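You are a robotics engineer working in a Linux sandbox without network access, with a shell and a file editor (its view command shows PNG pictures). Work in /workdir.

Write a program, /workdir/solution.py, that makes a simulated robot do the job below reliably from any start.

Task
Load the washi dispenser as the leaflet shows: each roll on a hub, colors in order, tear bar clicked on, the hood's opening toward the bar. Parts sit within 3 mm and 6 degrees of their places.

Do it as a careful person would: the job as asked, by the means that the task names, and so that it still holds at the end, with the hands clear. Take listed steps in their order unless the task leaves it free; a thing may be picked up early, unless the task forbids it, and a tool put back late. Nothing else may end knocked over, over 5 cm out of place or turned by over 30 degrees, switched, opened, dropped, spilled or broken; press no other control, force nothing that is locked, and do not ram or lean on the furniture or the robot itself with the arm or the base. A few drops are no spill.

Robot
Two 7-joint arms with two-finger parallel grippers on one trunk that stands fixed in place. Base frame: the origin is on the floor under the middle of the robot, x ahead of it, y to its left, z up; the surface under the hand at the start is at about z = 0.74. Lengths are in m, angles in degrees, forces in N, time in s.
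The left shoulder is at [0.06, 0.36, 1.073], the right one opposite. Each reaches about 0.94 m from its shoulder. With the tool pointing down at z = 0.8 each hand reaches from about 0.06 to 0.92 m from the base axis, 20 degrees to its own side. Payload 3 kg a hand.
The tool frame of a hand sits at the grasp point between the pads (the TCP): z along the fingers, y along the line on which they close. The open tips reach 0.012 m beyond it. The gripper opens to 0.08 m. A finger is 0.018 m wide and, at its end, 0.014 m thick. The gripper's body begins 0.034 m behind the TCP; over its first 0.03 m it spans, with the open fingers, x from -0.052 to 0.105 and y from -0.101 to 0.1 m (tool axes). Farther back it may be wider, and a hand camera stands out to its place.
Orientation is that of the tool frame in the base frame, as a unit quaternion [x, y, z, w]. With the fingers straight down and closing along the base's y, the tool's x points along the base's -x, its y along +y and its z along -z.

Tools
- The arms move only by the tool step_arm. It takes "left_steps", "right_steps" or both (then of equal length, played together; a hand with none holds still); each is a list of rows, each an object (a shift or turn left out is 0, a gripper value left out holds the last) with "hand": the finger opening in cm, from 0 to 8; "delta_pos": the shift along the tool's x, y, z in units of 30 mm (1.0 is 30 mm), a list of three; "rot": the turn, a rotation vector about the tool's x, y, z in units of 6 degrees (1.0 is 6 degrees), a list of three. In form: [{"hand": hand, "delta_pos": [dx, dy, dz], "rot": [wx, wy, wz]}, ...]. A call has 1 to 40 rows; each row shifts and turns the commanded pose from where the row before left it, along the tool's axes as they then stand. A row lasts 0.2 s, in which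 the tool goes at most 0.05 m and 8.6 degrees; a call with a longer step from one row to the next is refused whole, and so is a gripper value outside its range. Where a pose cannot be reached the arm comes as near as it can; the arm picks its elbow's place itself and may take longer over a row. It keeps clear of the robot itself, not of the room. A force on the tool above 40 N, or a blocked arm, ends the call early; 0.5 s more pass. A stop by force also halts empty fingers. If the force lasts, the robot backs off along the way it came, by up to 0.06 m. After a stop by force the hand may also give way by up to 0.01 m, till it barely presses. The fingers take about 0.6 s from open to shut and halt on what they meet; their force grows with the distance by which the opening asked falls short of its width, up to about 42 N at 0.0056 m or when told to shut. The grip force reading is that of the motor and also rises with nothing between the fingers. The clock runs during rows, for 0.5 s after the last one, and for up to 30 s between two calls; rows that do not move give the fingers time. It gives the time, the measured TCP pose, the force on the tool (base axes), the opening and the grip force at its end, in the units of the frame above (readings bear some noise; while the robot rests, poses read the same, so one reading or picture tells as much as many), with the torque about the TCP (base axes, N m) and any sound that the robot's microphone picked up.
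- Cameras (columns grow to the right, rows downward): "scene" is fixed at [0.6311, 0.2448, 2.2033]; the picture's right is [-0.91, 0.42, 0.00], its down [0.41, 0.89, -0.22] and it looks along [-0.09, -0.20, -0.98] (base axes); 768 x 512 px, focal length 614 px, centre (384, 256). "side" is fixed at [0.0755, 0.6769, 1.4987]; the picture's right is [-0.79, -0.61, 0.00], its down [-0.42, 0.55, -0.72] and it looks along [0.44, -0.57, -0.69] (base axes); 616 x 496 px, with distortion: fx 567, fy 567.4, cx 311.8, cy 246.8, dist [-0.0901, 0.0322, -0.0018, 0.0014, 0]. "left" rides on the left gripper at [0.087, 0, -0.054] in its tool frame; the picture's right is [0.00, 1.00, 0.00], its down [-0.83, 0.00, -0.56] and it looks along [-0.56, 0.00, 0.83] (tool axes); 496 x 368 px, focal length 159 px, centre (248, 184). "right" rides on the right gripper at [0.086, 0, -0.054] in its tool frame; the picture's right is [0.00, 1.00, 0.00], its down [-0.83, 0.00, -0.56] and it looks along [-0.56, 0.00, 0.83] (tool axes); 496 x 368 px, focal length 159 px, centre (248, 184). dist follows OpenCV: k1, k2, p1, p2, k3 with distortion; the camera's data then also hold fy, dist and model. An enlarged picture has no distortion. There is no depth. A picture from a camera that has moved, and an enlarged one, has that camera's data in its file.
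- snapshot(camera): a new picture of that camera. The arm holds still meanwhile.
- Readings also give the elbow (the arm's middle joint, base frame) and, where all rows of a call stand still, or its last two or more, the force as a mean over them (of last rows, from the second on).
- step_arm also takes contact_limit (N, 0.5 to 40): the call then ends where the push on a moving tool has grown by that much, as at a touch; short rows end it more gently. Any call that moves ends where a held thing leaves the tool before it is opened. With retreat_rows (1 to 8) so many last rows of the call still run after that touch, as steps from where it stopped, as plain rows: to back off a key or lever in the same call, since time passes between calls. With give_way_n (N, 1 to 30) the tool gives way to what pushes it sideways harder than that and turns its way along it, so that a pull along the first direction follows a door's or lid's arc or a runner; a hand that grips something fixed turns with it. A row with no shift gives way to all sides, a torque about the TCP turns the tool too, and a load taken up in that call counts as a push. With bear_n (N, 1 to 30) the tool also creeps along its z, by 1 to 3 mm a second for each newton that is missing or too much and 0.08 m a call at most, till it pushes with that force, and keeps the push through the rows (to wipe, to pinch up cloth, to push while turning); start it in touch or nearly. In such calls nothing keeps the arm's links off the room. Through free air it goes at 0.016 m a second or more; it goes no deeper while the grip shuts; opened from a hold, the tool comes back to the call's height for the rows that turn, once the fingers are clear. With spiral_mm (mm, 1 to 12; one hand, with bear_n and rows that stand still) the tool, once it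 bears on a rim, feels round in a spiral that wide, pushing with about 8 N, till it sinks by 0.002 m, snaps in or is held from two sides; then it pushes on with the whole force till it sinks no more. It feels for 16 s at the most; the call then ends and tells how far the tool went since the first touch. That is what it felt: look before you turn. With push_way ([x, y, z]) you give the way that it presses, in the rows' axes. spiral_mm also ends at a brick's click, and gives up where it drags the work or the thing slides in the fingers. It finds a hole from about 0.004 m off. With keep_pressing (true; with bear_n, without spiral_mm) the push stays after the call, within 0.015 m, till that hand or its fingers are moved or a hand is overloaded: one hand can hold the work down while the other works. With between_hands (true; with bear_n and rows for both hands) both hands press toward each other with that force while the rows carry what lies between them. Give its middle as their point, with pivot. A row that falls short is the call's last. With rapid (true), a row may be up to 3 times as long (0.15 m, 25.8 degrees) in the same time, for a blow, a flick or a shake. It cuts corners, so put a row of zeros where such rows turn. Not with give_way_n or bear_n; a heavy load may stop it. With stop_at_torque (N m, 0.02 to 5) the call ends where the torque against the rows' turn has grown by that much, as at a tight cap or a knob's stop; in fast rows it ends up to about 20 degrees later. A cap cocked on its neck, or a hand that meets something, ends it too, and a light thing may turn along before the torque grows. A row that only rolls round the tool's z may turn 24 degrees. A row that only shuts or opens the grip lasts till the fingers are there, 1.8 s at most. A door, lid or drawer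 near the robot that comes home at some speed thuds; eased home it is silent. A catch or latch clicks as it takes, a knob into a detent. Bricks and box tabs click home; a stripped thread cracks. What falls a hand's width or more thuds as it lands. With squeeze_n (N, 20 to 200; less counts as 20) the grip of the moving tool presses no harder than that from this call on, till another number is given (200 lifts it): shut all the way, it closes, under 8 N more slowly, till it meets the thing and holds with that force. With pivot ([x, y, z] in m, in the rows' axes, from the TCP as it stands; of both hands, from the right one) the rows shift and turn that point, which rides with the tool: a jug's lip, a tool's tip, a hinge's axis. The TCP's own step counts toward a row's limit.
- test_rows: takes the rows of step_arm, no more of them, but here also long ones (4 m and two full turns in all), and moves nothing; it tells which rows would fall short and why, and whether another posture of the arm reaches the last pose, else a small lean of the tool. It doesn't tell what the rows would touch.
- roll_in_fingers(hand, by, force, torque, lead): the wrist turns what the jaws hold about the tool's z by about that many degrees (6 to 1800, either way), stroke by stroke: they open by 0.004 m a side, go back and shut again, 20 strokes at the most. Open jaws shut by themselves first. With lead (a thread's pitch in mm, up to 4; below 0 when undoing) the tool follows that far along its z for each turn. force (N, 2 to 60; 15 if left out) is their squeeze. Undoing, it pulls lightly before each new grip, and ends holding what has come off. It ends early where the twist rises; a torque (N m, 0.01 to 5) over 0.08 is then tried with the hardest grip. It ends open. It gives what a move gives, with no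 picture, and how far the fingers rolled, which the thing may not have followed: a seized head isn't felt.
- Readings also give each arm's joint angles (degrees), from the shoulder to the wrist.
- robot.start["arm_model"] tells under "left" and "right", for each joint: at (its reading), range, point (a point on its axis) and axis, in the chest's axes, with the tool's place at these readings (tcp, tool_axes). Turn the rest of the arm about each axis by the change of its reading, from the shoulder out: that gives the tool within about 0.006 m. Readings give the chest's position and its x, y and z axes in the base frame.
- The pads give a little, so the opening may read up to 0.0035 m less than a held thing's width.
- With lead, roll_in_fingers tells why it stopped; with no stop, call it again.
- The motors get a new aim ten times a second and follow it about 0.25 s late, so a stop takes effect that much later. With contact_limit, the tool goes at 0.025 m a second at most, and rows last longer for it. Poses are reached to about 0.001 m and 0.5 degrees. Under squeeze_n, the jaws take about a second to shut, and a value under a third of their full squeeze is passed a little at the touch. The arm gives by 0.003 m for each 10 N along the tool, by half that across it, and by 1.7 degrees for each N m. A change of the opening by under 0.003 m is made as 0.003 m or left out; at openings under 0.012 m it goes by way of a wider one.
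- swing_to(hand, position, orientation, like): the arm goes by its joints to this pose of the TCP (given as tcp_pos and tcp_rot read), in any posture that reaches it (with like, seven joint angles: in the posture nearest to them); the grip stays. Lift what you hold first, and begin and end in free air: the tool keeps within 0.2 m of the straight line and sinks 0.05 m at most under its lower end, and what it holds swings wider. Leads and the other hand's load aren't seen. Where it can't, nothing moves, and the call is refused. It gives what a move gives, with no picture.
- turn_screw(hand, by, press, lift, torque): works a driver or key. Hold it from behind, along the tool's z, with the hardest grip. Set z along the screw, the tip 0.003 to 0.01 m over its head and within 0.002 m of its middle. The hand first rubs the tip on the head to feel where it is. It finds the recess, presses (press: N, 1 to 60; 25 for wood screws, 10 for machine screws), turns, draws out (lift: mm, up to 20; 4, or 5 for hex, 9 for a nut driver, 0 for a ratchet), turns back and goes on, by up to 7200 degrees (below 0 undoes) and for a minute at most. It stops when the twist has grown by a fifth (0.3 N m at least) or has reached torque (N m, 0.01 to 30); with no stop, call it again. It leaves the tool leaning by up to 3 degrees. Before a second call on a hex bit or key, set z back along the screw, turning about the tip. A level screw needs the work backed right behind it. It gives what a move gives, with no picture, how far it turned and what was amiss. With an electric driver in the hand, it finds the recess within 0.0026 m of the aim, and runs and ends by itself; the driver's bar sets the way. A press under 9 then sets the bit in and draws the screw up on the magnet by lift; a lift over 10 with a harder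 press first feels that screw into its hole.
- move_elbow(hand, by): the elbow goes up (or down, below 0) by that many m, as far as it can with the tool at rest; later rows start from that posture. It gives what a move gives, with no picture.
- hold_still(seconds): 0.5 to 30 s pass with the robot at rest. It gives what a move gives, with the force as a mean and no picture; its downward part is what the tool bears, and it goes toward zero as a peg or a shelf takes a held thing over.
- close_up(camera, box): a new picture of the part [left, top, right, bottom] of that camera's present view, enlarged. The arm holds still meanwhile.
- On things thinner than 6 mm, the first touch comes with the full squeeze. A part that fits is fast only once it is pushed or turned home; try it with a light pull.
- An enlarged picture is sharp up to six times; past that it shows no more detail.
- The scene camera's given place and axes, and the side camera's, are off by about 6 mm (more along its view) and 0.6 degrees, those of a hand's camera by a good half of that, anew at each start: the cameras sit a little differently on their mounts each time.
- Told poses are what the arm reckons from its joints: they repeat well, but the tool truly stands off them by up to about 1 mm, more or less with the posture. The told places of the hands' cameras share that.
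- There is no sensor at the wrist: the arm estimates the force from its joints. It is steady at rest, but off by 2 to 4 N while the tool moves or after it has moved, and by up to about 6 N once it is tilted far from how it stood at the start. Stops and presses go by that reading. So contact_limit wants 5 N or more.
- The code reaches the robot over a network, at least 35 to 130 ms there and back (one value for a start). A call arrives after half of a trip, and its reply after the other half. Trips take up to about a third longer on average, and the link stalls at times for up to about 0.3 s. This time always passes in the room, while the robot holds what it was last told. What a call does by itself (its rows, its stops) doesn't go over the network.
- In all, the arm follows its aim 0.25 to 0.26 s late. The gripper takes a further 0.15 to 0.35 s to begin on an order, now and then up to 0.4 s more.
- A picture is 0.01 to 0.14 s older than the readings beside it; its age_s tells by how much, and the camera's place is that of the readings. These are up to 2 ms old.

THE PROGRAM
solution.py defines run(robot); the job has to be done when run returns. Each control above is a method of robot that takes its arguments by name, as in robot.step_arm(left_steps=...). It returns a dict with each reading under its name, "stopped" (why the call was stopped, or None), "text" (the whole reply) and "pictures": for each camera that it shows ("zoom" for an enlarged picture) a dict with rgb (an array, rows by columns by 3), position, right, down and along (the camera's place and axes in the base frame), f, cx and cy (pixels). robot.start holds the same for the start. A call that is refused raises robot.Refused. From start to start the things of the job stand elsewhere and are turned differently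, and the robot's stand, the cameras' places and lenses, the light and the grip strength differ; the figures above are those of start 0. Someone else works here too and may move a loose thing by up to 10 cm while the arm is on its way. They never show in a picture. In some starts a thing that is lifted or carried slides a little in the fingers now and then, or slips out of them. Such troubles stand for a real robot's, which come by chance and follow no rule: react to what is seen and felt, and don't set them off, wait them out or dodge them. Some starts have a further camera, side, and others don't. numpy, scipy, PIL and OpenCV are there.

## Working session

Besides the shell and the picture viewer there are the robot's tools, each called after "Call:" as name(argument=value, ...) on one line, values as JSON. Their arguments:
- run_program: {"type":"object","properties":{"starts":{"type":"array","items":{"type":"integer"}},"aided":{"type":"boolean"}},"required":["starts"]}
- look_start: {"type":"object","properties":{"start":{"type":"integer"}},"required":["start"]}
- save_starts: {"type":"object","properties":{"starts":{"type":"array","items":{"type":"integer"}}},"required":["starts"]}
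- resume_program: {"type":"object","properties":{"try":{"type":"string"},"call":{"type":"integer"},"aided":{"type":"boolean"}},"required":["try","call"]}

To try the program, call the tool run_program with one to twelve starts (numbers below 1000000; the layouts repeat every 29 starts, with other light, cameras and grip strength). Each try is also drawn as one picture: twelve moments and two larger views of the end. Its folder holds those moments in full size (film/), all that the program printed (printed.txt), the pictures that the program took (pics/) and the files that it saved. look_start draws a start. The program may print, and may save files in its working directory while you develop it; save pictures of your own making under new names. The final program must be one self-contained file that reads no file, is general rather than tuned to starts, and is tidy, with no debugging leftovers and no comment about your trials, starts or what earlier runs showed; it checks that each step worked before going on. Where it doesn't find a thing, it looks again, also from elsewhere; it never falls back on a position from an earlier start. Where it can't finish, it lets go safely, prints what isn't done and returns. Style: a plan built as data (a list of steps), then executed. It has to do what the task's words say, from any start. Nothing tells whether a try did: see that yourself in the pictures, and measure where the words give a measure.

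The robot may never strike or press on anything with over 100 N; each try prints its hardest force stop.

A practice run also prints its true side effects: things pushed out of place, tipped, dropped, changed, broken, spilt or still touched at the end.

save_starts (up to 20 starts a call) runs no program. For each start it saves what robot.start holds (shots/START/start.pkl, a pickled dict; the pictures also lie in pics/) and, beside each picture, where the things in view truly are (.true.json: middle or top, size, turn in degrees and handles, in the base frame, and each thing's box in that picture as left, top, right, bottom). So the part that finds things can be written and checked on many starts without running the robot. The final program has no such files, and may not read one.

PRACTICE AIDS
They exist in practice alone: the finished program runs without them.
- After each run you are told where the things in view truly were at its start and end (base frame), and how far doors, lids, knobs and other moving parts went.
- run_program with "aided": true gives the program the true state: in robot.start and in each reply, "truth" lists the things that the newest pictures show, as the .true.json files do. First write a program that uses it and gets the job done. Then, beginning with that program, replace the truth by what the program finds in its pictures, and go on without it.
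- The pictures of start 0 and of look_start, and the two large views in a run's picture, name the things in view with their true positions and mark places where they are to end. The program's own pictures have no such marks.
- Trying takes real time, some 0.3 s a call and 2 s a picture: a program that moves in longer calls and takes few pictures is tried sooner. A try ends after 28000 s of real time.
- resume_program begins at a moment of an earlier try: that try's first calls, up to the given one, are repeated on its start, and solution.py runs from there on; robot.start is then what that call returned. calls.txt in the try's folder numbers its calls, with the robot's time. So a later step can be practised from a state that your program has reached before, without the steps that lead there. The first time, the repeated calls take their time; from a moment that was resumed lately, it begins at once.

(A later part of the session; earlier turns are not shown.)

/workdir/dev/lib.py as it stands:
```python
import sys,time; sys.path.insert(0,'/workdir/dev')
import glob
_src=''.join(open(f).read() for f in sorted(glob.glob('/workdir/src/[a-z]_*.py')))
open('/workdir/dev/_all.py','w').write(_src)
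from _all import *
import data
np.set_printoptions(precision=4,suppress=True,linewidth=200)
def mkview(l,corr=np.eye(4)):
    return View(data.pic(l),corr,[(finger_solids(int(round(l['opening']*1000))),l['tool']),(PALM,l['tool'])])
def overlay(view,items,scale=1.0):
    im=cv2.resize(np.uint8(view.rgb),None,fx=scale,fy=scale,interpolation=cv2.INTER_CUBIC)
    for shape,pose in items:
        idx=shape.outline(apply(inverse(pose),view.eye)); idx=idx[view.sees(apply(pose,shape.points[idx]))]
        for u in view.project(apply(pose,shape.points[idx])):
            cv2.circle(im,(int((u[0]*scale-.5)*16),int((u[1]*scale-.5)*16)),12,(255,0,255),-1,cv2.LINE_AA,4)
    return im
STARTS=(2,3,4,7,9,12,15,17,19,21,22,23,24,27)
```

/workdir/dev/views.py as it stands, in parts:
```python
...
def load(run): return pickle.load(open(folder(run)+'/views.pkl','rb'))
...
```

```bash
cd /workdir; wc -l src/*; cut -c1-190 runs/015_start4/log.txt | head -130
```

```text
  125 src/a_geometry.py
  211 src/b_shapes.py
  292 src/c_vision.py
  143 src/d_arm.py
   91 src/e_parts.py
  181 src/f_bench.py
  222 src/g_finding.py
  220 src/h_handling.py
  217 src/i_job.py
 1702 total
    5 c8   v4    read_leaflet LEAFLET:0.45 (8,30,56,119,-94)
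   10 c15  v7    survey 
        base BASE (0.562,-0.023,0.773) t0 y-90.5 err(-5.6,-1.9,0.4) T0 Y-90.0
   28 c29  v11   calibrate_camera left BASE:0.52 BASE:0.55 BASE:0.55 BASE:0.56 (-0.6,2.6,1.3,-1.6,0.3,0.6) base BASE (0.567,-0.022,0.773) t0 y-90.4 err(-0.9,-0.7,0.4) T0 Y-90.0
   50 c43  v15   calibrate_camera right BASE:0.51 BASE:0.52 BASE:0.54 BASE:0.54 (0.2,-3.0,11.2,-3.4,-2.3,-1.8) base BASE (0.567,-0.020,0.773) t0 y-89.9 err(-1.0,0.7,0.4) T0 Y-90.0
   59 c64  v32   survey 
        base BASE (0.567,-0.020,0.773) t0 y-90.0 err(-1.2,0.8,0.4) T0 Y-90.0
        roll 1 ROLL (0.470,-0.094,0.757) t1 err(-1.2,0.2,0.3) T0 h3
        roll 2 ROLL (0.393,0.294,0.753) t16 err(-0.2,0.1,-0.6) T15 h26
        roll 3 ROLL (0.567,0.295,0.758) t1 err(0.5,-1.7,1.0) T0 h49
        roll 4 ROLL (0.473,0.348,0.758) t1 err(1.1,-1.1,0.8) T0 h121
        roll 5 ROLL (0.664,-0.003,0.757) t0 err(-2.1,-2.7,-0.3) T0 h-73
        hood HOOD (0.678,0.310,0.785) t5 y100.0 err(0.2,-2.4,0.8) T7 Y-79.0
        tear bar BAR (0.574,-0.322,0.762) t75 y166.5 err(-5.5,-2.2,-0.3) T4 Y-14.0
        hub HUB (0.554,-0.189,0.764) t1 err(-1.0,0.4,1.0) T0
        hub HUB (0.653,-0.137,0.763) t1 err(-0.9,0.7,0.2) T0
        hub HUB (0.455,-0.311,0.763) t30 err(0.1,0.5,-0.5) T31
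        hub HUB (0.514,-0.381,0.763) t0 err(-0.7,0.2,-0.0) T0
        hub HUB (0.580,-0.386,0.763) t0 err(-0.7,0.4,0.2) T0 [15s]
   59 c64  v32   > insert_hub roll 1
   59 c64  v32    choose hub left cost 0.0 (0.554,-0.189,0.780) yaw-156 lean1
   86 c69  v33    inspect HUB:0.75 hub HUB (0.555,-0.189,0.762) t0 err(-0.2,-0.3,-0.6) T0
   86 c69  v33    choose hub left cost 0.1 (0.555,-0.189,0.778) yaw-156 lean0
   91 c73  v33    feel short 1.3
   98 c81  v34     measure_load HUB:0.74 w33.5 held(-1.1,0.1,15.5) ax(0,1,-57) hub HUB (0.469,-0.094,0.804) t1 err(-1.0,-0.4,-0.6) T1
  101 c85  v35     measure_load HUB:0.74 w33.5 held(-0.9,0.1,15.4) ax(0,1,-57) hub HUB (0.471,-0.095,0.783) t0 err(-0.3,0.1,-0.2) T0
  104 c88  v35    line_up HUB:0.74 ROLL:0.68 (0.4699,-0.0944,0.7624) roll 1 ROLL (0.470,-0.094,0.757) t1 err(-1.2,0.2,0.3) T0
  106 c89  v35    feel short 1.4
  108 c92  v36    inspect ROLL_WITH_HUB_UP:0.64 roll 1 ROLL_WITH_HUB_UP (0.470,-0.095,0.756) t0 err(-1.1,-0.4,-1.0) T0
  108 c92  v36   > hang_roll roll 1
  108 c92  v36    choose roll 1 right cost 1.3 (0.470,-0.096,0.769) yaw47 lean0
  118 c97  v37    inspect ROLL_WITH_HUB_UP:0.62 roll 1 ROLL_WITH_HUB_UP (0.470,-0.095,0.758) t1 err(-1.1,0.2,0.7) T0
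  118 c97  v37    choose roll 1 right cost 1.0 (0.470,-0.095,0.771) yaw47 lean1
  123 c101 v37    feel short 1.1
  129 c106 v37    > hand_over right
  132 c109 v38     measure_load ROLL_ON_HUB:0.65 w44.7 held(-0.2,0.1,14.9) ax(1,-0,-57) roll 1 ROLL_ON_HUB (0.600,0.161,0.872) t46 err(-0.0,1.4,1.1) T45
  142 c116 v39     feel short 1.0
  155 c126 v40     measure_load ROLL_ON_HUB:0.61 w44.7 held(-9.5,-0.2,3.3) ax(-57,0,-1) roll 1 ROLL_ON_HUB (0.575,0.045,0.845) t89 err(-0.6,-0.7,-0.7) T90
  159 c130 v41     measure_load ROLL_ON_HUB:0.63 w44.5 held(-9.1,0.2,3.1) ax(-57,-0,-1) roll 1 ROLL_ON_HUB (0.576,0.044,0.825) t90 err(-0.4,-0.1,-0.8) T90
  162 c133 v41    line_up ROLL_ON_HUB:0.63 BASE:0.46 (0.5748,0.0434,0.7877) base BASE (0.566,-0.022,0.773) t0 y-90.5 err(-2.0,-0.7,0.4) T0 Y-90.0
  164 c134 v41    feel short 0.8
  165 c135 v41    feel short 0.9
  166 c136 v41    feel short 0.4
  168 c139 v42    confirm_mounted BASE:0.57 ROLL_ON_HUB:0.59 roll 1 ROLL_ON_HUB (0.573,0.044,0.788) t90 err(-0.2,-0.1,0.5) T90
  168 c139 v42   > insert_hub roll 2
  168 c139 v42    > ferry
  168 c139 v42     choose roll 2 right cost 0.3 (0.391,0.294,0.760) yaw-180 lean16
  182 c144 v43     inspect ROLL:0.85 roll 2 ROLL (0.391,0.295,0.754) t15 err(-1.5,0.7,-0.1) T15
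  182 c144 v43     choose roll 2 right cost 0.3 (0.390,0.295,0.761) yaw-180 lean15
  186 c146 v43     feel short 0.8
  192 c151 v43     > set_down right
  197 c154 v44      measure_load ROLL:0.73 w44.9 held(0.8,0.3,7.2) ax(-0,1,-57) roll 2 ROLL (0.599,0.160,0.812) t1 err(-0.1,0.3,0.2) T1
  201 c157 v44      feel short 0.8
  203 c160 v45      inspect ROLL:0.86 roll 2 ROLL (0.599,0.161,0.758) t0 err(-1.9,0.6,0.7) T0
  203 c160 v45   > insert_hub roll 2
  203 c160 v45    choose hub right cost 0.0 (0.653,-0.137,0.779) yaw12 lean1
  207 c163 v46    inspect HUB:0.78 hub HUB (0.653,-0.135,0.763) t0 err(-1.0,2.5,0.4) T0
  207 c163 v46    choose hub right cost 0.1 (0.653,-0.136,0.779) yaw12 lean0
  212 c167 v46    feel short 0.5
  221 c175 v47     measure_load HUB:0.69 w33.5 held(-0.2,-0.5,15.5) ax(-0,1,-57) hub HUB (0.599,0.161,0.805) t1 err(-0.1,0.9,-0.3) T1
  224 c179 v48     measure_load HUB:0.69 w33.5 held(0.5,-0.3,15.7) ax(-0,1,-57) hub HUB (0.601,0.161,0.785) t0 err(-0.5,0.7,0.6) T0
  227 c182 v48    line_up HUB:0.69 ROLL:0.73 (0.5998,0.1607,0.7641) roll 2 ROLL (0.599,0.161,0.758) t0 err(-1.9,0.6,0.7) T0
  228 c183 v48    feel short 0.6
  230 c186 v49    inspect ROLL_WITH_HUB_UP:0.65 roll 2 ROLL_WITH_HUB_UP (0.600,0.161,0.757) t0 err(-0.9,0.7,0.1) T0
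  230 c186 v49   > hang_roll roll 2
  230 c186 v49    choose roll 2 right cost 0.0 (0.600,0.161,0.770) yaw36 lean0
  233 c189 v50    inspect ROLL_WITH_HUB_UP:0.65 roll 2 ROLL_WITH_HUB_UP (0.600,0.160,0.757) t0 err(-1.3,0.2,0.0) T0
  233 c189 v50    choose roll 2 right cost 0.0 (0.600,0.160,0.770) yaw36 lean0
  238 c193 v50    feel short 0.4
  241 c195 v50    > hand_over right
  244 c198 v51     measure_load ROLL_ON_HUB:0.61 w44.0 held(-0.6,-0.1,13.2) ax(1,-0,-57) roll 2 ROLL_ON_HUB (0.599,0.161,0.874) t46 err(-0.1,1.7,0.1) T45
  255 c205 v52     feel short 0.7
  269 c216 v53     measure_load ROLL_ON_HUB:0.59 w44.0 held(-8.4,0.8,3.1) ax(-57,-0,-1) roll 2 ROLL_ON_HUB (0.574,0.013,0.846) t89 err(-0.5,-0.4,-0.8) T90
  272 c220 v54     measure_load ROLL_ON_HUB:0.62 w44.0 held(-8.5,0.6,3.2) ax(-57,-0,-1) roll 2 ROLL_ON_HUB (0.573,0.012,0.825) t90 err(-0.1,0.3,-0.5) T91
  276 c223 v54    line_up ROLL_ON_HUB:0.62 BASE:0.59 (0.5732,0.0116,0.7880) base BASE (0.565,-0.021,0.773) t0 y-89.8 err(-1.0,-0.0,0.4) T0 Y-89.0
  278 c224 v54    feel short 0.5
  278 c225 v54    feel short 0.3
  280 c226 v54    feel short 0.5
  282 c229 v55    confirm_mounted BASE:0.58 ROLL_ON_HUB:0.58 roll 2 ROLL_ON_HUB (0.573,0.012,0.788) t90 err(-1.3,1.0,0.5) T90
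  282 c229 v55   > insert_hub roll 3
  282 c229 v55    > ferry
  282 c229 v55     choose roll 3 left cost 0.9 (0.567,0.295,0.765) yaw25 lean1
  289 c232 v56     inspect ROLL:0.86 roll 3 ROLL (0.566,0.296,0.757) t0 err(-0.1,-1.0,0.1) T0
  289 c232 v56     choose roll 3 left cost 1.0 (0.566,0.296,0.764) yaw25 lean0
  294 c236 v56     feel short 1.0
  297 c239 v56     > set_down left
  299 c242 v57      measure_load ROLL:0.77 w45.1 held(0.3,0.1,7.6) ax(-0,-0,-57) roll 3 ROLL (0.600,0.159,0.811) t0 err(-0.4,-1.1,-0.2) T0
  303 c245 v57      feel short 0.5
  305 c248 v58      inspect ROLL:0.87 roll 3 ROLL (0.600,0.161,0.757) t0 err(-0.8,0.2,-0.5) T0
  305 c248 v58   > insert_hub roll 3
  305 c248 v58    choose hub right cost 0.5 (0.580,-0.386,0.779) yaw126 lean0
  315 c253 v59    inspect HUB:0.77 hub HUB (0.580,-0.385,0.764) t0 err(-0.6,0.6,1.1) T0
  315 c253 v59    choose hub right cost 0.6 (0.580,-0.385,0.780) yaw126 lean0
  320 c257 v59    feel short 0.7
  329 c263 v60     measure_load HUB:0.69 w33.5 held(-0.1,0.3,16.5) ax(-0,-1,-57) hub HUB (0.604,0.162,0.805) t1 err(-0.5,0.7,0.0) T1
  332 c267 v61     measure_load HUB:0.66 w33.5 held(0.1,0.4,16.7) ax(-0,-1,-57) hub HUB (0.600,0.163,0.784) t0 err(-0.9,0.9,0.7) T0
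  335 c270 v61    line_up HUB:0.66 ROLL:0.74 (0.5997,0.1624,0.7635) roll 3 ROLL (0.600,0.161,0.757) t0 err(-0.8,0.2,-0.5) T0
  336 c271 v61    feel short 0.3
  338 c274 v62    inspect ROLL_WITH_HUB_UP:0.62 roll 3 ROLL_WITH_HUB_UP (0.600,0.161,0.758) t1 err(-0.3,0.4,0.7) T0
  338 c274 v62   > hang_roll roll 3
  338 c274 v62    choose roll 3 right cost 0.0 (0.600,0.162,0.771) yaw42 lean1
  341 c277 v63    inspect ROLL_WITH_HUB_UP:0.63 roll 3 ROLL_WITH_HUB_UP (0.599,0.161,0.757) t1 err(-1.0,0.5,0.3) T0
  341 c277 v63    choose roll 3 right cost 0.0 (0.599,0.162,0.770) yaw42 lean1
  345 c279 v63    feel short 0.9
  350 c284 v63    > hand_over right
  353 c287 v64     measure_load ROLL_ON_HUB:0.61 w45.0 held(-1.4,0.1,13.0) ax(1,-1,-57) roll 3 ROLL_ON_HUB (0.600,0.162,0.875) t46 err(-0.1,1.9,0.5) T46
  363 c294 v65     feel short 0.7
  376 c305 v66     measure_load ROLL_ON_HUB:0.57 w44.7 held(-9.7,0.1,5.2) ax(-57,-0,-0) roll 3 ROLL_ON_HUB (0.572,-0.020,0.843) t89 err(-0.8,-0.4,-0.6) T90
  380 c309 v67     measure_load ROLL_ON_HUB:0.68 w44.0 held(-9.6,0.1,5.2) ax(-57,-0,-0) roll 3 ROLL_ON_HUB (0.574,-0.020,0.824) t90 err(-1.1,-0.2,-0.2) T91
  384 c312 v67    line_up ROLL_ON_HUB:0.68 BASE:0.57 (0.5734,-0.0210,0.7880) base BASE (0.565,-0.021,0.773) t0 y-89.8 err(-0.9,-0.0,0.4) T0 Y-89.0
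  385 c313 v67    feel short 1.0
  386 c314 v67    feel short 0.6
  387 c315 v67    feel short 0.7
  389 c318 v68    confirm_mounted BASE:0.61 ROLL_ON_HUB:0.56 roll 3 ROLL_ON_HUB (0.574,-0.020,0.788) t90 err(-1.4,0.9,0.5) T90
  389 c318 v68   > insert_hub roll 4
  389 c318 v68    > ferry
  389 c318 v68     choose roll 4 left cost 0.5 (0.475,0.347,0.767) yaw-37 lean15
  394 c321 v69     inspect ROLL:0.76 roll 4 ROLL (0.472,0.349,0.757) t0 err(0.3,-0.5,-0.1) T0
  394 c321 v69     choose roll 4 left cost 0.5 (0.474,0.348,0.766) yaw-37 lean15
  399 c325 v69     feel short 0.3
  402 c327 v69     > set_down left
  405 c330 v70      measure_load ROLL:0.72 w45.0 held(-0.0,0.6,8.7) ax(15,-0,-55) roll 4 ROLL (0.600,0.161,0.813) t0 err(-0.2,0.2,0.0) T1
  410 c334 v70      feel short 0.9
  412 c337 v71      inspect ROLL:0.81 roll 4 ROLL (0.600,0.161,0.756) t1 err(-0.7,-0.3,-0.7) T0
  412 c337 v71   > insert_hub roll 4
  412 c337 v71    choose hub right cost 0.6 (0.516,-0.382,0.779) yaw-36 lean15
  420 c342 v72    inspect HUB:0.77 hub HUB (0.514,-0.380,0.764) t0 err(-0.6,0.7,0.7) T0
  420 c342 v72    choose hub right cost 0.6 (0.516,-0.381,0.779) yaw-36 lean15
  425 c346 v72    feel short 0.5
  436 c351 v73     measure_load HUB:0.67 w33.8 held(-3.0,-0.5,15.2) ax(15,-1,-55) hub HUB (0.600,0.161,0.805) t0 err(-0.9,1.6,0.3) T0
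```

```bash
cd /workdir; cut -c1-190 runs/015_start4/log.txt | sed -n '150,215p'; tail -3 runs/015_start4/log.txt
```

```text
  503 c406 v81   > insert_hub roll 5
  503 c406 v81    choose hub left cost 1.2 (0.456,-0.304,0.777) yaw-116 lean15
  508 c409 v82    inspect HUB:0.88 hub HUB (0.455,-0.311,0.761) t31 err(0.1,0.2,-1.5) T31
  508 c409 v82    choose hub left cost 1.3 (0.456,-0.304,0.776) yaw-116 lean16
  513 c413 v82    feel short 0.6
  516 c417 v82    STOP stopped in row 1 (left hand): the held thing left the tool; the commanded pose is now the measured one
  516 c417 v82    ! insert_hub the left arm did not get where it was sent (stopped in row 1 (left hand): the held thing left the tool; the commanded pose is now the measured one) HUB:0.88
  516 c417 v82   > withdraw
  527 c436 v95   survey 
        base BASE (0.568,-0.020,0.773) t0 y-88.4 err(0.3,1.3,0.4) T0 Y-88.0
        roll 1 ROLL_ON_HUB (0.575,0.046,0.788) t90 err(-0.4,2.6,0.5) T90 h3
        roll 2 ROLL_ON_HUB (0.576,0.013,0.788) t90 err(0.5,2.0,0.5) T90 h26
        roll 3 ROLL_ON_HUB (0.576,-0.020,0.788) t90 err(0.5,1.5,0.5) T90 h49
        roll 4 ROLL_ON_HUB (0.577,-0.052,0.788) t90 err(0.4,1.0,0.5) T90 h121
        roll 5 ROLL (0.663,-0.002,0.756) t0 err(-2.8,-2.4,-0.8) T0 h-75
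        hood HOOD (0.679,0.310,0.783) t8 y99.8 err(0.9,-2.0,-1.2) T7 Y-79.0
        tear bar BAR (0.577,-0.316,0.761) t95 y166.7 err(-2.5,3.9,-1.2) T4 Y-14.0
        hub HUB (0.738,0.240,0.759) t91 err(164.5,196.6,-30.0) T90 [21s]
  527 c436 v95   > insert_hub roll 5
  527 c436 v95    choose none
  527 c436 v95    > ferry
  527 c436 v95     choose none
  527 c436 v95     ! ferry no hand can get at the hub HUB:0.45
  527 c436 v95    ! insert_hub no hand can get at the hub HUB:0.45
  527 c436 v95   > withdraw
  552 c455 v110  survey 
        base BASE (0.568,-0.020,0.773) t0 y-88.4 err(0.2,1.4,0.4) T0 Y-88.0
        roll 1 ROLL_ON_HUB (0.575,0.046,0.788) t90 err(-0.4,2.7,0.5) T90 h3
        roll 2 ROLL_ON_HUB (0.575,0.013,0.788) t90 err(0.5,2.1,0.5) T90 h26
        roll 3 ROLL_ON_HUB (0.576,-0.019,0.788) t90 err(0.4,1.6,0.5) T90 h49
        roll 4 ROLL_ON_HUB (0.577,-0.052,0.788) t90 err(0.3,1.1,0.5) T90 h121
        roll 5 ROLL (0.664,-0.003,0.756) t0 err(-2.4,-2.6,-1.3) T0 h-75
        hood HOOD (0.679,0.310,0.783) t8 y99.6 err(1.1,-2.1,-1.3) T7 Y-79.0
        tear bar BAR (0.579,-0.317,0.760) t99 y166.5 err(-0.0,2.8,-1.8) T4 Y-14.0
        hub HUB (0.678,0.236,0.762) t57 err(103.9,192.7,-27.4) T90 [23s]
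  552 c455 v110  > insert_hub roll 5
  552 c455 v110   choose none
  552 c455 v110   > ferry
  552 c455 v110    choose none
  552 c455 v110    ! ferry no hand can get at the hub HUB:0.49
  552 c455 v110   ! insert_hub no hand can get at the hub HUB:0.49
  552 c455 v110  > withdraw
  578 c468 v119  survey 
        base BASE (0.566,-0.023,0.773) t0 y-88.9 err(-2.3,-2.0,0.4) T0 Y-88.0
        roll 1 ROLL_ON_HUB (0.573,0.042,0.788) t90 err(-2.4,-0.7,0.5) T90 h3
        roll 2 ROLL_ON_HUB (0.573,0.010,0.788) t90 err(-1.8,-1.3,0.5) T90 h26
        roll 3 ROLL_ON_HUB (0.574,-0.023,0.788) t90 err(-2.1,-1.8,0.5) T90 h49
        roll 4 ROLL_ON_HUB (0.575,-0.055,0.788) t90 err(-2.5,-2.3,0.5) T90 h121
        roll 5 ROLL (0.663,-0.002,0.756) t0 err(-2.9,-2.4,-1.1) T0 h-74
        hood HOOD (0.679,0.310,0.783) t8 y99.8 err(0.7,-2.0,-1.3) T7 Y-79.0
        tear bar BAR (0.580,-0.324,0.760) t75 y166.4 err(1.1,-4.3,-2.4) T4 Y-14.0
        hub HUB (0.696,0.210,0.760) t90 err(121.5,167.4,-29.3) T90 [14s]
  578 c468 v119  > insert_hub roll 5
  578 c468 v119   choose none
  578 c468 v119   > ferry
  578 c468 v119    choose none
  578 c468 v119    ! ferry no hand can get at the hub HUB:0.46
  578 c468 v119   ! insert_hub no hand can get at the hub HUB:0.46
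  578 c468 v119  > withdraw
  596 c484 v131  survey 
        base BASE (0.568,-0.020,0.773) t0 y-88.3 err(0.1,1.0,0.4) T0 Y-88.0
        roll 1 ROLL_ON_HUB (0.574,0.045,0.788) t90 err(-0.6,2.3,0.5) T90 h3
        roll 2 ROLL_ON_HUB (0.575,0.013,0.788) t90 err(0.3,1.8,0.5) T90 h26
        roll 3 ROLL_ON_HUB (0.576,-0.020,0.788) t90 err(0.3,1.3,0.5) T90 h49
        roll 4 ROLL_ON_HUB (0.577,-0.052,0.788) t90 err(0.2,0.7,0.5) T90 h121
        roll 5 ROLL (0.664,-0.003,0.756) t0 err(-2.3,-2.8,-1.3) T0 h-75
        tear bar BAR (0.574,-0.323,0.760) t75 y166.4 err(-5.5,-2.6,-1.7) T4 Y-14.0
        hub HUB (0.627,-0.313,0.765) t78 err(160.4,-33.4,-3.5) T129 [14s]
  806 c617 v187  END cpu 243
```

```bash
cd /workdir; python - <<'E'
import sys; sys.path.insert(0,'dev')
from views import *
V=load('015_start4')
for i in range(17,33): print(i,V[i-1]['side'],V[i-1]['who'],{k:round(f[1],2) for k,f in V[i-1]['fits'].items()})
for i in range(82,111): print(i,V[i-1]['side'],V[i-1]['who'],{k:(round(f[1],2),f[0][:3,3].round(3).tolist()) for k,f in V[i-1]['fits'].items()})
E
python dev/views.py 015_start4 26 27 82 84 91 92 93 94 95
```

```text
17 right ['survey', 'overlook'] {'BOARD': np.float64(0.23)}
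18 right ['survey', 'scan'] {'BASE': np.float64(0.5)}
19 left ['survey', 'scan'] {'ROLL': np.float64(0.85), 'ROLL_WITH_HUB_UP': np.float64(0.56), 'ROLL_ON_HUB': np.float64(0.49)}
20 left ['survey', 'scan'] {'ROLL': np.float64(0.84), 'ROLL_WITH_HUB_UP': np.float64(0.56), 'ROLL_ON_HUB': np.float64(0.44)}
21 right ['survey', 'scan'] {'ROLL': np.float64(0.85), 'ROLL_WITH_HUB_UP': np.float64(0.54), 'ROLL_ON_HUB': np.float64(0.44)}
22 left ['survey', 'scan'] {'ROLL': np.float64(0.8), 'ROLL_WITH_HUB_UP': np.float64(0.48), 'ROLL_ON_HUB': np.float64(0.43)}
23 left ['survey', 'scan'] {'ROLL': np.float64(0.79), 'ROLL_WITH_HUB_UP': np.float64(0.5), 'ROLL_ON_HUB': np.float64(0.42)}
24 left ['survey', 'scan'] {'HOOD': np.float64(0.28)}
25 right ['survey', 'scan'] {'HOOD': np.float64(0.28)}
26 left ['survey', 'scan'] {'BAR': np.float64(0.5)}
27 right ['survey', 'scan'] {'BAR': np.float64(0.5)}
28 right ['survey', 'scan'] {'HUB': np.float64(0.81)}
29 right ['survey', 'scan'] {'HUB': np.float64(0.69)}
30 right ['survey', 'scan'] {'HUB': np.float64(0.85)}
31 right ['survey', 'scan'] {'HUB': np.float64(0.73)}
32 right ['survey', 'scan'] {'HUB': np.float64(0.72)}
82 left ['take', 'inspect'] {'HUB': (np.float64(0.88), [0.455, -0.311, 0.761])}
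83 left ['survey', 'overlook'] {'BOARD': (np.float64(0.29), [0.55, -0.019, 0.749])}
84 right ['survey', 'overlook'] {'BOARD': (np.float64(0.29), [0.55, -0.019, 0.749])}
85 right ['survey', 'scan'] {'BASE': (np.float64(0.43), [0.568, -0.02, 0.748])}
86 left ['survey', 'scan'] {'ROLL': (np.float64(0.8), [0.663, -0.002, 0.756]), 'ROLL_WITH_HUB_UP': (np.float64(0.48), [0.663, -0.002, 0.756]), 'ROLL_ON_HUB': (np.float64(0.44), [0.663, -0.002, 0.756])}
87 left ['survey', 'scan'] {'HOOD': (np.float64(0.28), [0.684, 0.308, 0.747])}
88 right ['survey', 'scan'] {'HOOD': (np.float64(0.28), [0.684, 0.308, 0.747])}
89 left ['survey', 'scan'] {'BAR': (np.float64(0.46), [0.578, -0.319, 0.758])}
90 right ['survey', 'scan'] {'BAR': (np.float64(0.46), [0.578, -0.319, 0.758])}
91 left ['survey', 'scan'] {'BAR': (np.float64(0.52), [0.576, -0.318, 0.758])}
92 right ['survey', 'scan'] {'BAR': (np.float64(0.52), [0.576, -0.318, 0.758])}
93 right ['survey', 'scan'] {'HUB': (np.float64(0.32), [0.46, -0.327, 0.767])}
94 right ['survey', 'scan'] {'HUB': (np.float64(0.41), [0.46, -0.256, 0.744])}
95 left ['survey', 'scan'] {'HUB': (np.float64(0.45), [0.738, 0.24, 0.759])}
96 left ['survey', 'overlook'] {'BOARD': (np.float64(0.3), [0.553, -0.02, 0.749])}
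97 right ['survey', 'overlook'] {'BOARD': (np.float64(0.3), [0.553, -0.02, 0.749])}
98 right ['survey', 'scan'] {'BASE': (np.float64(0.43), [0.568, -0.02, 0.748])}
99 left ['survey', 'scan'] {'ROLL': (np.float64(0.8), [0.664, -0.003, 0.756]), 'ROLL_WITH_HUB_UP': (np.float64(0.48), [0.664, -0.003, 0.756]), 'ROLL_ON_HUB': (np.float64(0.44), [0.664, -0.003, 0.756])}
100 left ['survey', 'scan'] {'HOOD': (np.float64(0.27), [0.684, 0.308, 0.747])}
101 right ['survey', 'scan'] {'HOOD': (np.float64(0.27), [0.684, 0.308, 0.747])}
102 left ['survey', 'scan'] {'BAR': (np.float64(0.48), [0.578, -0.319, 0.757])}
103 right ['survey', 'scan'] {'BAR': (np.float64(0.48), [0.578, -0.319, 0.757])}
104 left ['survey', 'scan'] {'BAR': (np.float64(0.48), [0.578, -0.319, 0.757])}
105 right ['survey', 'scan'] {'BAR': (np.float64(0.48), [0.578, -0.319, 0.757])}
106 left ['survey', 'scan'] {'HUB': (np.float64(0.39), [0.733, 0.221, 0.749])}
107 right ['survey', 'scan'] {'HUB': (np.float64(0.25), [0.466, -0.281, 0.762])}
108 left ['survey', 'scan'] {'HUB': (np.float64(0.19), [0.737, 0.244, 0.767])}
109 left ['survey', 'scan'] {'HUB': (np.float64(0.4), [0.652, 0.369, 0.757])}
110 left ['survey', 'scan'] {'HUB': (np.float64(0.49), [0.678, 0.236, 0.762])}
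```

View /tmp/s.png

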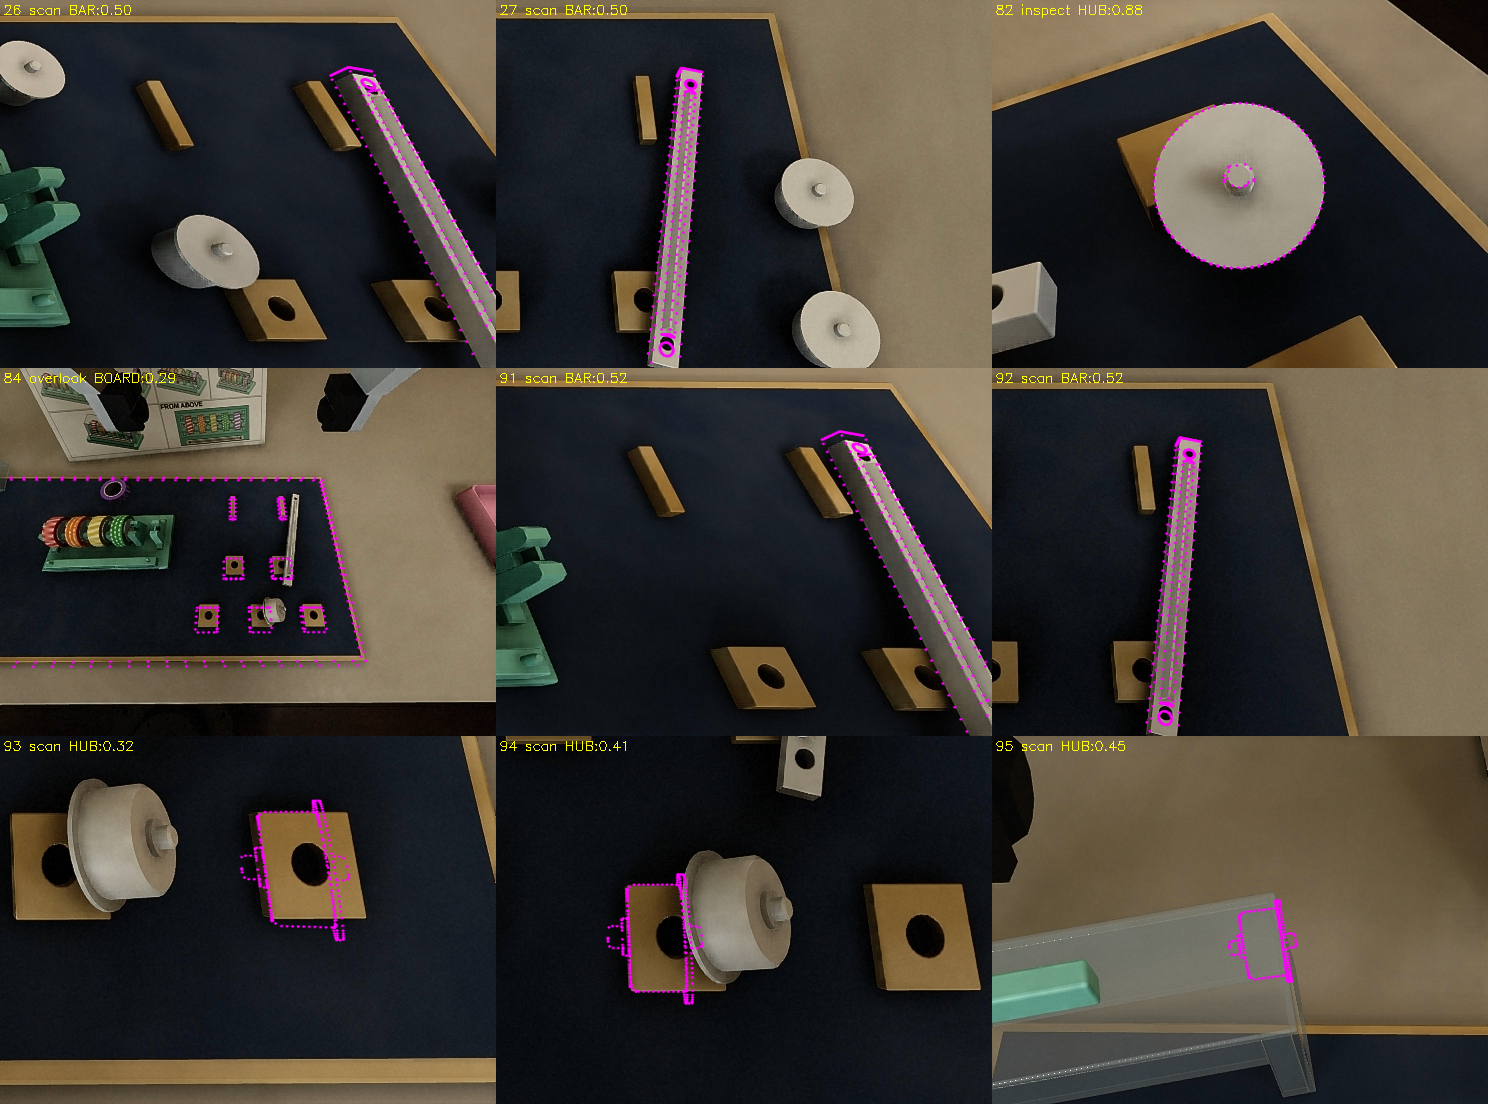

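```bash
cd /workdir; sed -n '408,420p' runs/015_start4/calls.txt | cut -c1-420; ls runs/015_start4/film; cut -c1-190 runs/015_start4/log.txt | sed -n '131,150p'
```

```text
408 508.1 s step_arm
409 508.1 s close_up
410 510.0 s step_arm
411 510.8 s step_arm
412 511.5 s step_arm
413 513.1 s step_arm
414 514.5 s step_arm
415 515.4 s step_arm
416 515.6 s test_rows
417 516.1 s step_arm
418 517.1 s step_arm
419 518.5 s step_arm
420 518.6 s test_rows
00_0s.png
01_42s.png
02_67s.png
03_104s.png
04_147s.png
05_186s.png
06_266s.png
07_332s.png
08_459s.png
09_633s.png
10_702s.png
11_806s.png
  439 c355 v74     measure_load HUB:0.66 w33.8 held(-2.6,-0.4,15.1) ax(15,-1,-55) hub HUB (0.600,0.163,0.785) t0 err(-0.7,1.1,0.2) T0
  442 c358 v74    line_up HUB:0.66 ROLL:0.65 (0.6003,0.1623,0.7654) roll 4 ROLL (0.600,0.161,0.756) t1 err(-0.7,-0.3,-0.7) T0
  443 c359 v74    feel short 0.2
  445 c362 v75    inspect ROLL_WITH_HUB_UP:0.60 roll 4 ROLL_WITH_HUB_UP (0.601,0.162,0.757) t1 err(-0.2,0.8,0.3) T0
  445 c362 v75   > hang_roll roll 4
  445 c362 v75    choose roll 4 right cost 0.0 (0.601,0.161,0.770) yaw42 lean1
  452 c365 v76    inspect ROLL_WITH_HUB_UP:0.56 roll 4 ROLL_WITH_HUB_UP (0.600,0.161,0.758) t1 err(-0.7,0.5,0.5) T0
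  452 c365 v76    choose roll 4 right cost 0.1 (0.601,0.161,0.771) yaw42 lean1
  457 c369 v76    feel short 1.7
  462 c374 v76    > hand_over right
  466 c377 v77     measure_load ROLL_ON_HUB:0.59 w45.1 held(-1.0,0.0,13.5) ax(1,0,-57) roll 4 ROLL_ON_HUB (0.600,0.162,0.873) t46 err(-0.3,1.5,1.0) T46
  477 c384 v78     feel short 0.7
  490 c395 v79     measure_load ROLL_ON_HUB:0.59 w44.8 held(-9.4,0.4,4.1) ax(-57,-0,-0) roll 4 ROLL_ON_HUB (0.574,-0.053,0.844) t90 err(-1.2,0.3,-0.6) T90
  494 c399 v80     measure_load ROLL_ON_HUB:0.56 w44.8 held(-9.6,0.4,4.1) ax(-57,-0,-0) roll 4 ROLL_ON_HUB (0.575,-0.054,0.824) t91 err(-0.4,-0.2,0.1) T91
  497 c400 v80    line_up ROLL_ON_HUB:0.56 BASE:0.59 (0.5739,-0.0534,0.7882) base BASE (0.566,-0.021,0.773) t0 y-89.8 err(-0.4,0.1,0.4) T0 Y-89.0 [4s]
  498 c401 v80    feel short 0.3
  499 c402 v80    feel short 0.9
  500 c403 v80    feel short 0.9
  503 c406 v81    confirm_mounted BASE:0.63 ROLL_ON_HUB:0.59 roll 4 ROLL_ON_HUB (0.576,-0.053,0.788) t90 err(-0.5,-0.2,0.5) T90
  503 c406 v81   > insert_hub roll 5
```

```bash
cd /workdir; cat > dev/exp.sh <<'E'
#!/bin/sh
cd /workdir; cat src/[a-z]_*.py $1 > solution.py
E
chmod +x dev/exp.sh; cat > /tmp/e.py <<'E'

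def run(robot):
    st=dict(robot.start)
    def shot(n):
        r=robot.close_up(camera='left',box=[168,60,328,179]); cv2.imwrite(f'p{n}.png',r['pictures']['zoom']['rgb'][::-1,::-1,::-1]); print([ (t['centre'],t['tilt']) for t in r['truth'] if 'hub' in t['name']])
    shot(0)
    r=robot.step_arm(left_steps=[{'hand':0}],squeeze_n=25); print(r['text'][:700]); shot(1)
    r=robot.hold_still(seconds=1); print(r['left_width'],r['left_grasp_force']); shot(2)
    r=robot.step_arm(left_steps=[{'delta_pos':[0,0,-0.1]}]*3); print(r['left_width'],r['stopped']); shot(3)
E
dev/exp.sh /tmp/e.py
```

```text
(no output)
```

Call:
resume_program(try="015_start4", call=413, aided=true)

```text
start 4: the program ran to its end; ended at 518 s after 7 calls; force stops 0; side effects: wd hub2 is still touched; picture: runs/016_start4/film.png
truly, at the start (base frame, m): dispenser base middle [0.568, -0.021, 0.773], turned -90.0 degrees; tape hub middle [0.654, -0.138, 0.763], turned 179.0 degrees; wide washi roll middle [0.471, -0.094, 0.757], turned -37.0 degrees; tape hub middle [0.515, -0.381, 0.763], turned 6.0 degrees; wide washi roll middle [0.393, 0.294, 0.754], turned 172.0 degrees; tape hub middle [0.455, -0.311, 0.763], turned -23.0 degrees; wide washi roll middle [0.566, 0.297, 0.757], turned -59.0 degrees; tape hub middle [0.555, -0.189, 0.763], turned 94.0 degrees; wide washi roll middle [0.472, 0.349, 0.757], turned 82.0 degrees; tape hub middle [0.581, -0.386, 0.763], turned 16.0 degrees; wide washi roll middle [0.666, 0.0, 0.757], turned -144.0 degrees; dispenser hood middle [0.678, 0.312, 0.784], turned -79.0 degrees; tear bar middle [0.579, -0.32, 0.762], turned -14.0 degrees; dispenser board middle [0.556, -0.021, 0.749], turned -90.0 degrees; dispenser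 leaflet middle [0.867, -0.073, 0.873], turned -83.0 degrees; burnisher middle [0.435, -0.69, 0.752], turned -86.0 degrees
truly, at the end (base frame, m): dispenser base middle [0.568, -0.021, 0.773], turned -88.0 degrees; tape hub middle [0.575, 0.011, 0.789], turned -178.0 degrees; wide washi roll middle [0.575, 0.043, 0.788], turned 2.0 degrees; tape hub middle [0.577, -0.053, 0.789], turned 1.0 degrees; wide washi roll middle [0.575, 0.011, 0.788], turned 2.0 degrees; tape hub middle [0.457, -0.31, 0.772], turned -23.0 degrees; wide washi roll middle [0.576, -0.021, 0.788], turned 1.0 degrees; tape hub middle [0.574, 0.043, 0.789], turned -178.0 degrees; wide washi roll middle [0.577, -0.053, 0.788], turned -179.0 degrees; tape hub middle [0.576, -0.021, 0.789], turned 2.0 degrees; wide washi roll middle [0.666, 0.0, 0.757], turned -144.0 degrees; dispenser hood middle [0.678, 0.312, 0.784], turned -79.0 degrees; tear bar middle [0.579, -0.32, 0.762], turned -14.0 degrees; dispenser board middle [0.556, -0.021, 0.749], turned -90.0 degrees; burnisher middle [0.435, -0.69, 0.752], turned -86.0 degrees; caddy middle [0.585, -0.73, 0.757], turned -90.0 degrees
[([0.575, 0.011, 0.789], 90), ([0.577, -0.053, 0.789], 90), ([0.455, -0.311, 0.763], 31), ([0.574, 0.043, 0.789], 90), ([0.576, -0.021, 0.789], 90)]
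time_s: 514.6
left_tcp_pos: [0.4565, -0.3043, 0.7756]
left_tcp_rot: [0.835, 0.531, -0.083, 0.116]
left_ft_force: [-0.1, -2.1, 0.4]
left_mean force: [-0.1, -1.98, 0.45]
left_torque: [0.08, -0.05, 0.37]
left_width: 0.0338
left_grasp_force: 23.6
left_joint angles: [18.3, 81.3, 61.5, 72.7, -69.0, 49.9, -31.6]
left_elbow: [0.3392, 0.191, 1.0821]
right_tcp_pos: [0.3517, -0.5607, 1.0499]
right_tcp_rot: [-0.002, 1.0, 0.002, -0.001]
right_ft_force: [-0.3, 0.7, -0.1]
right_mean force: [-0.25, 0.6, -0.18]
right_torque: [-0.16, -0.06, 0.09]
right_width: 0.0611
right_grasp_force: 0.1
right_joint angles: [-146.4, 66.4, 123.0, 149.6, -50.4, 84.7, 8.2]
right_elbow: [-0.128, -0.5679, 1.2411]
left joints allo
[([0.575, 0.011, 0.789], 90), ([0.577, -0.053, 0.789], 90), ([0.456, -0.312, 0.763], 31), ([0.574, 0.043, 0.789], 90), ([0.576, -0.021, 0.789], 90)]
0.0338 23.3
[([0.575, 0.011, 0.789], 90), ([0.577, -0.053, 0.789], 90), ([0.456, -0.312, 0.763], 31), ([0.574, 0.043, 0.789], 90), ([0.576, -0.021, 0.789], 90)]
0.0337 None
[([0.575, 0.011, 0.789], 90), ([0.577, -0.053, 0.789], 90), ([0.457, -0.31, 0.772], 31), ([0.574, 0.043, 0.789], 90), ([0.576, -0.021, 0.789], 90)]
```

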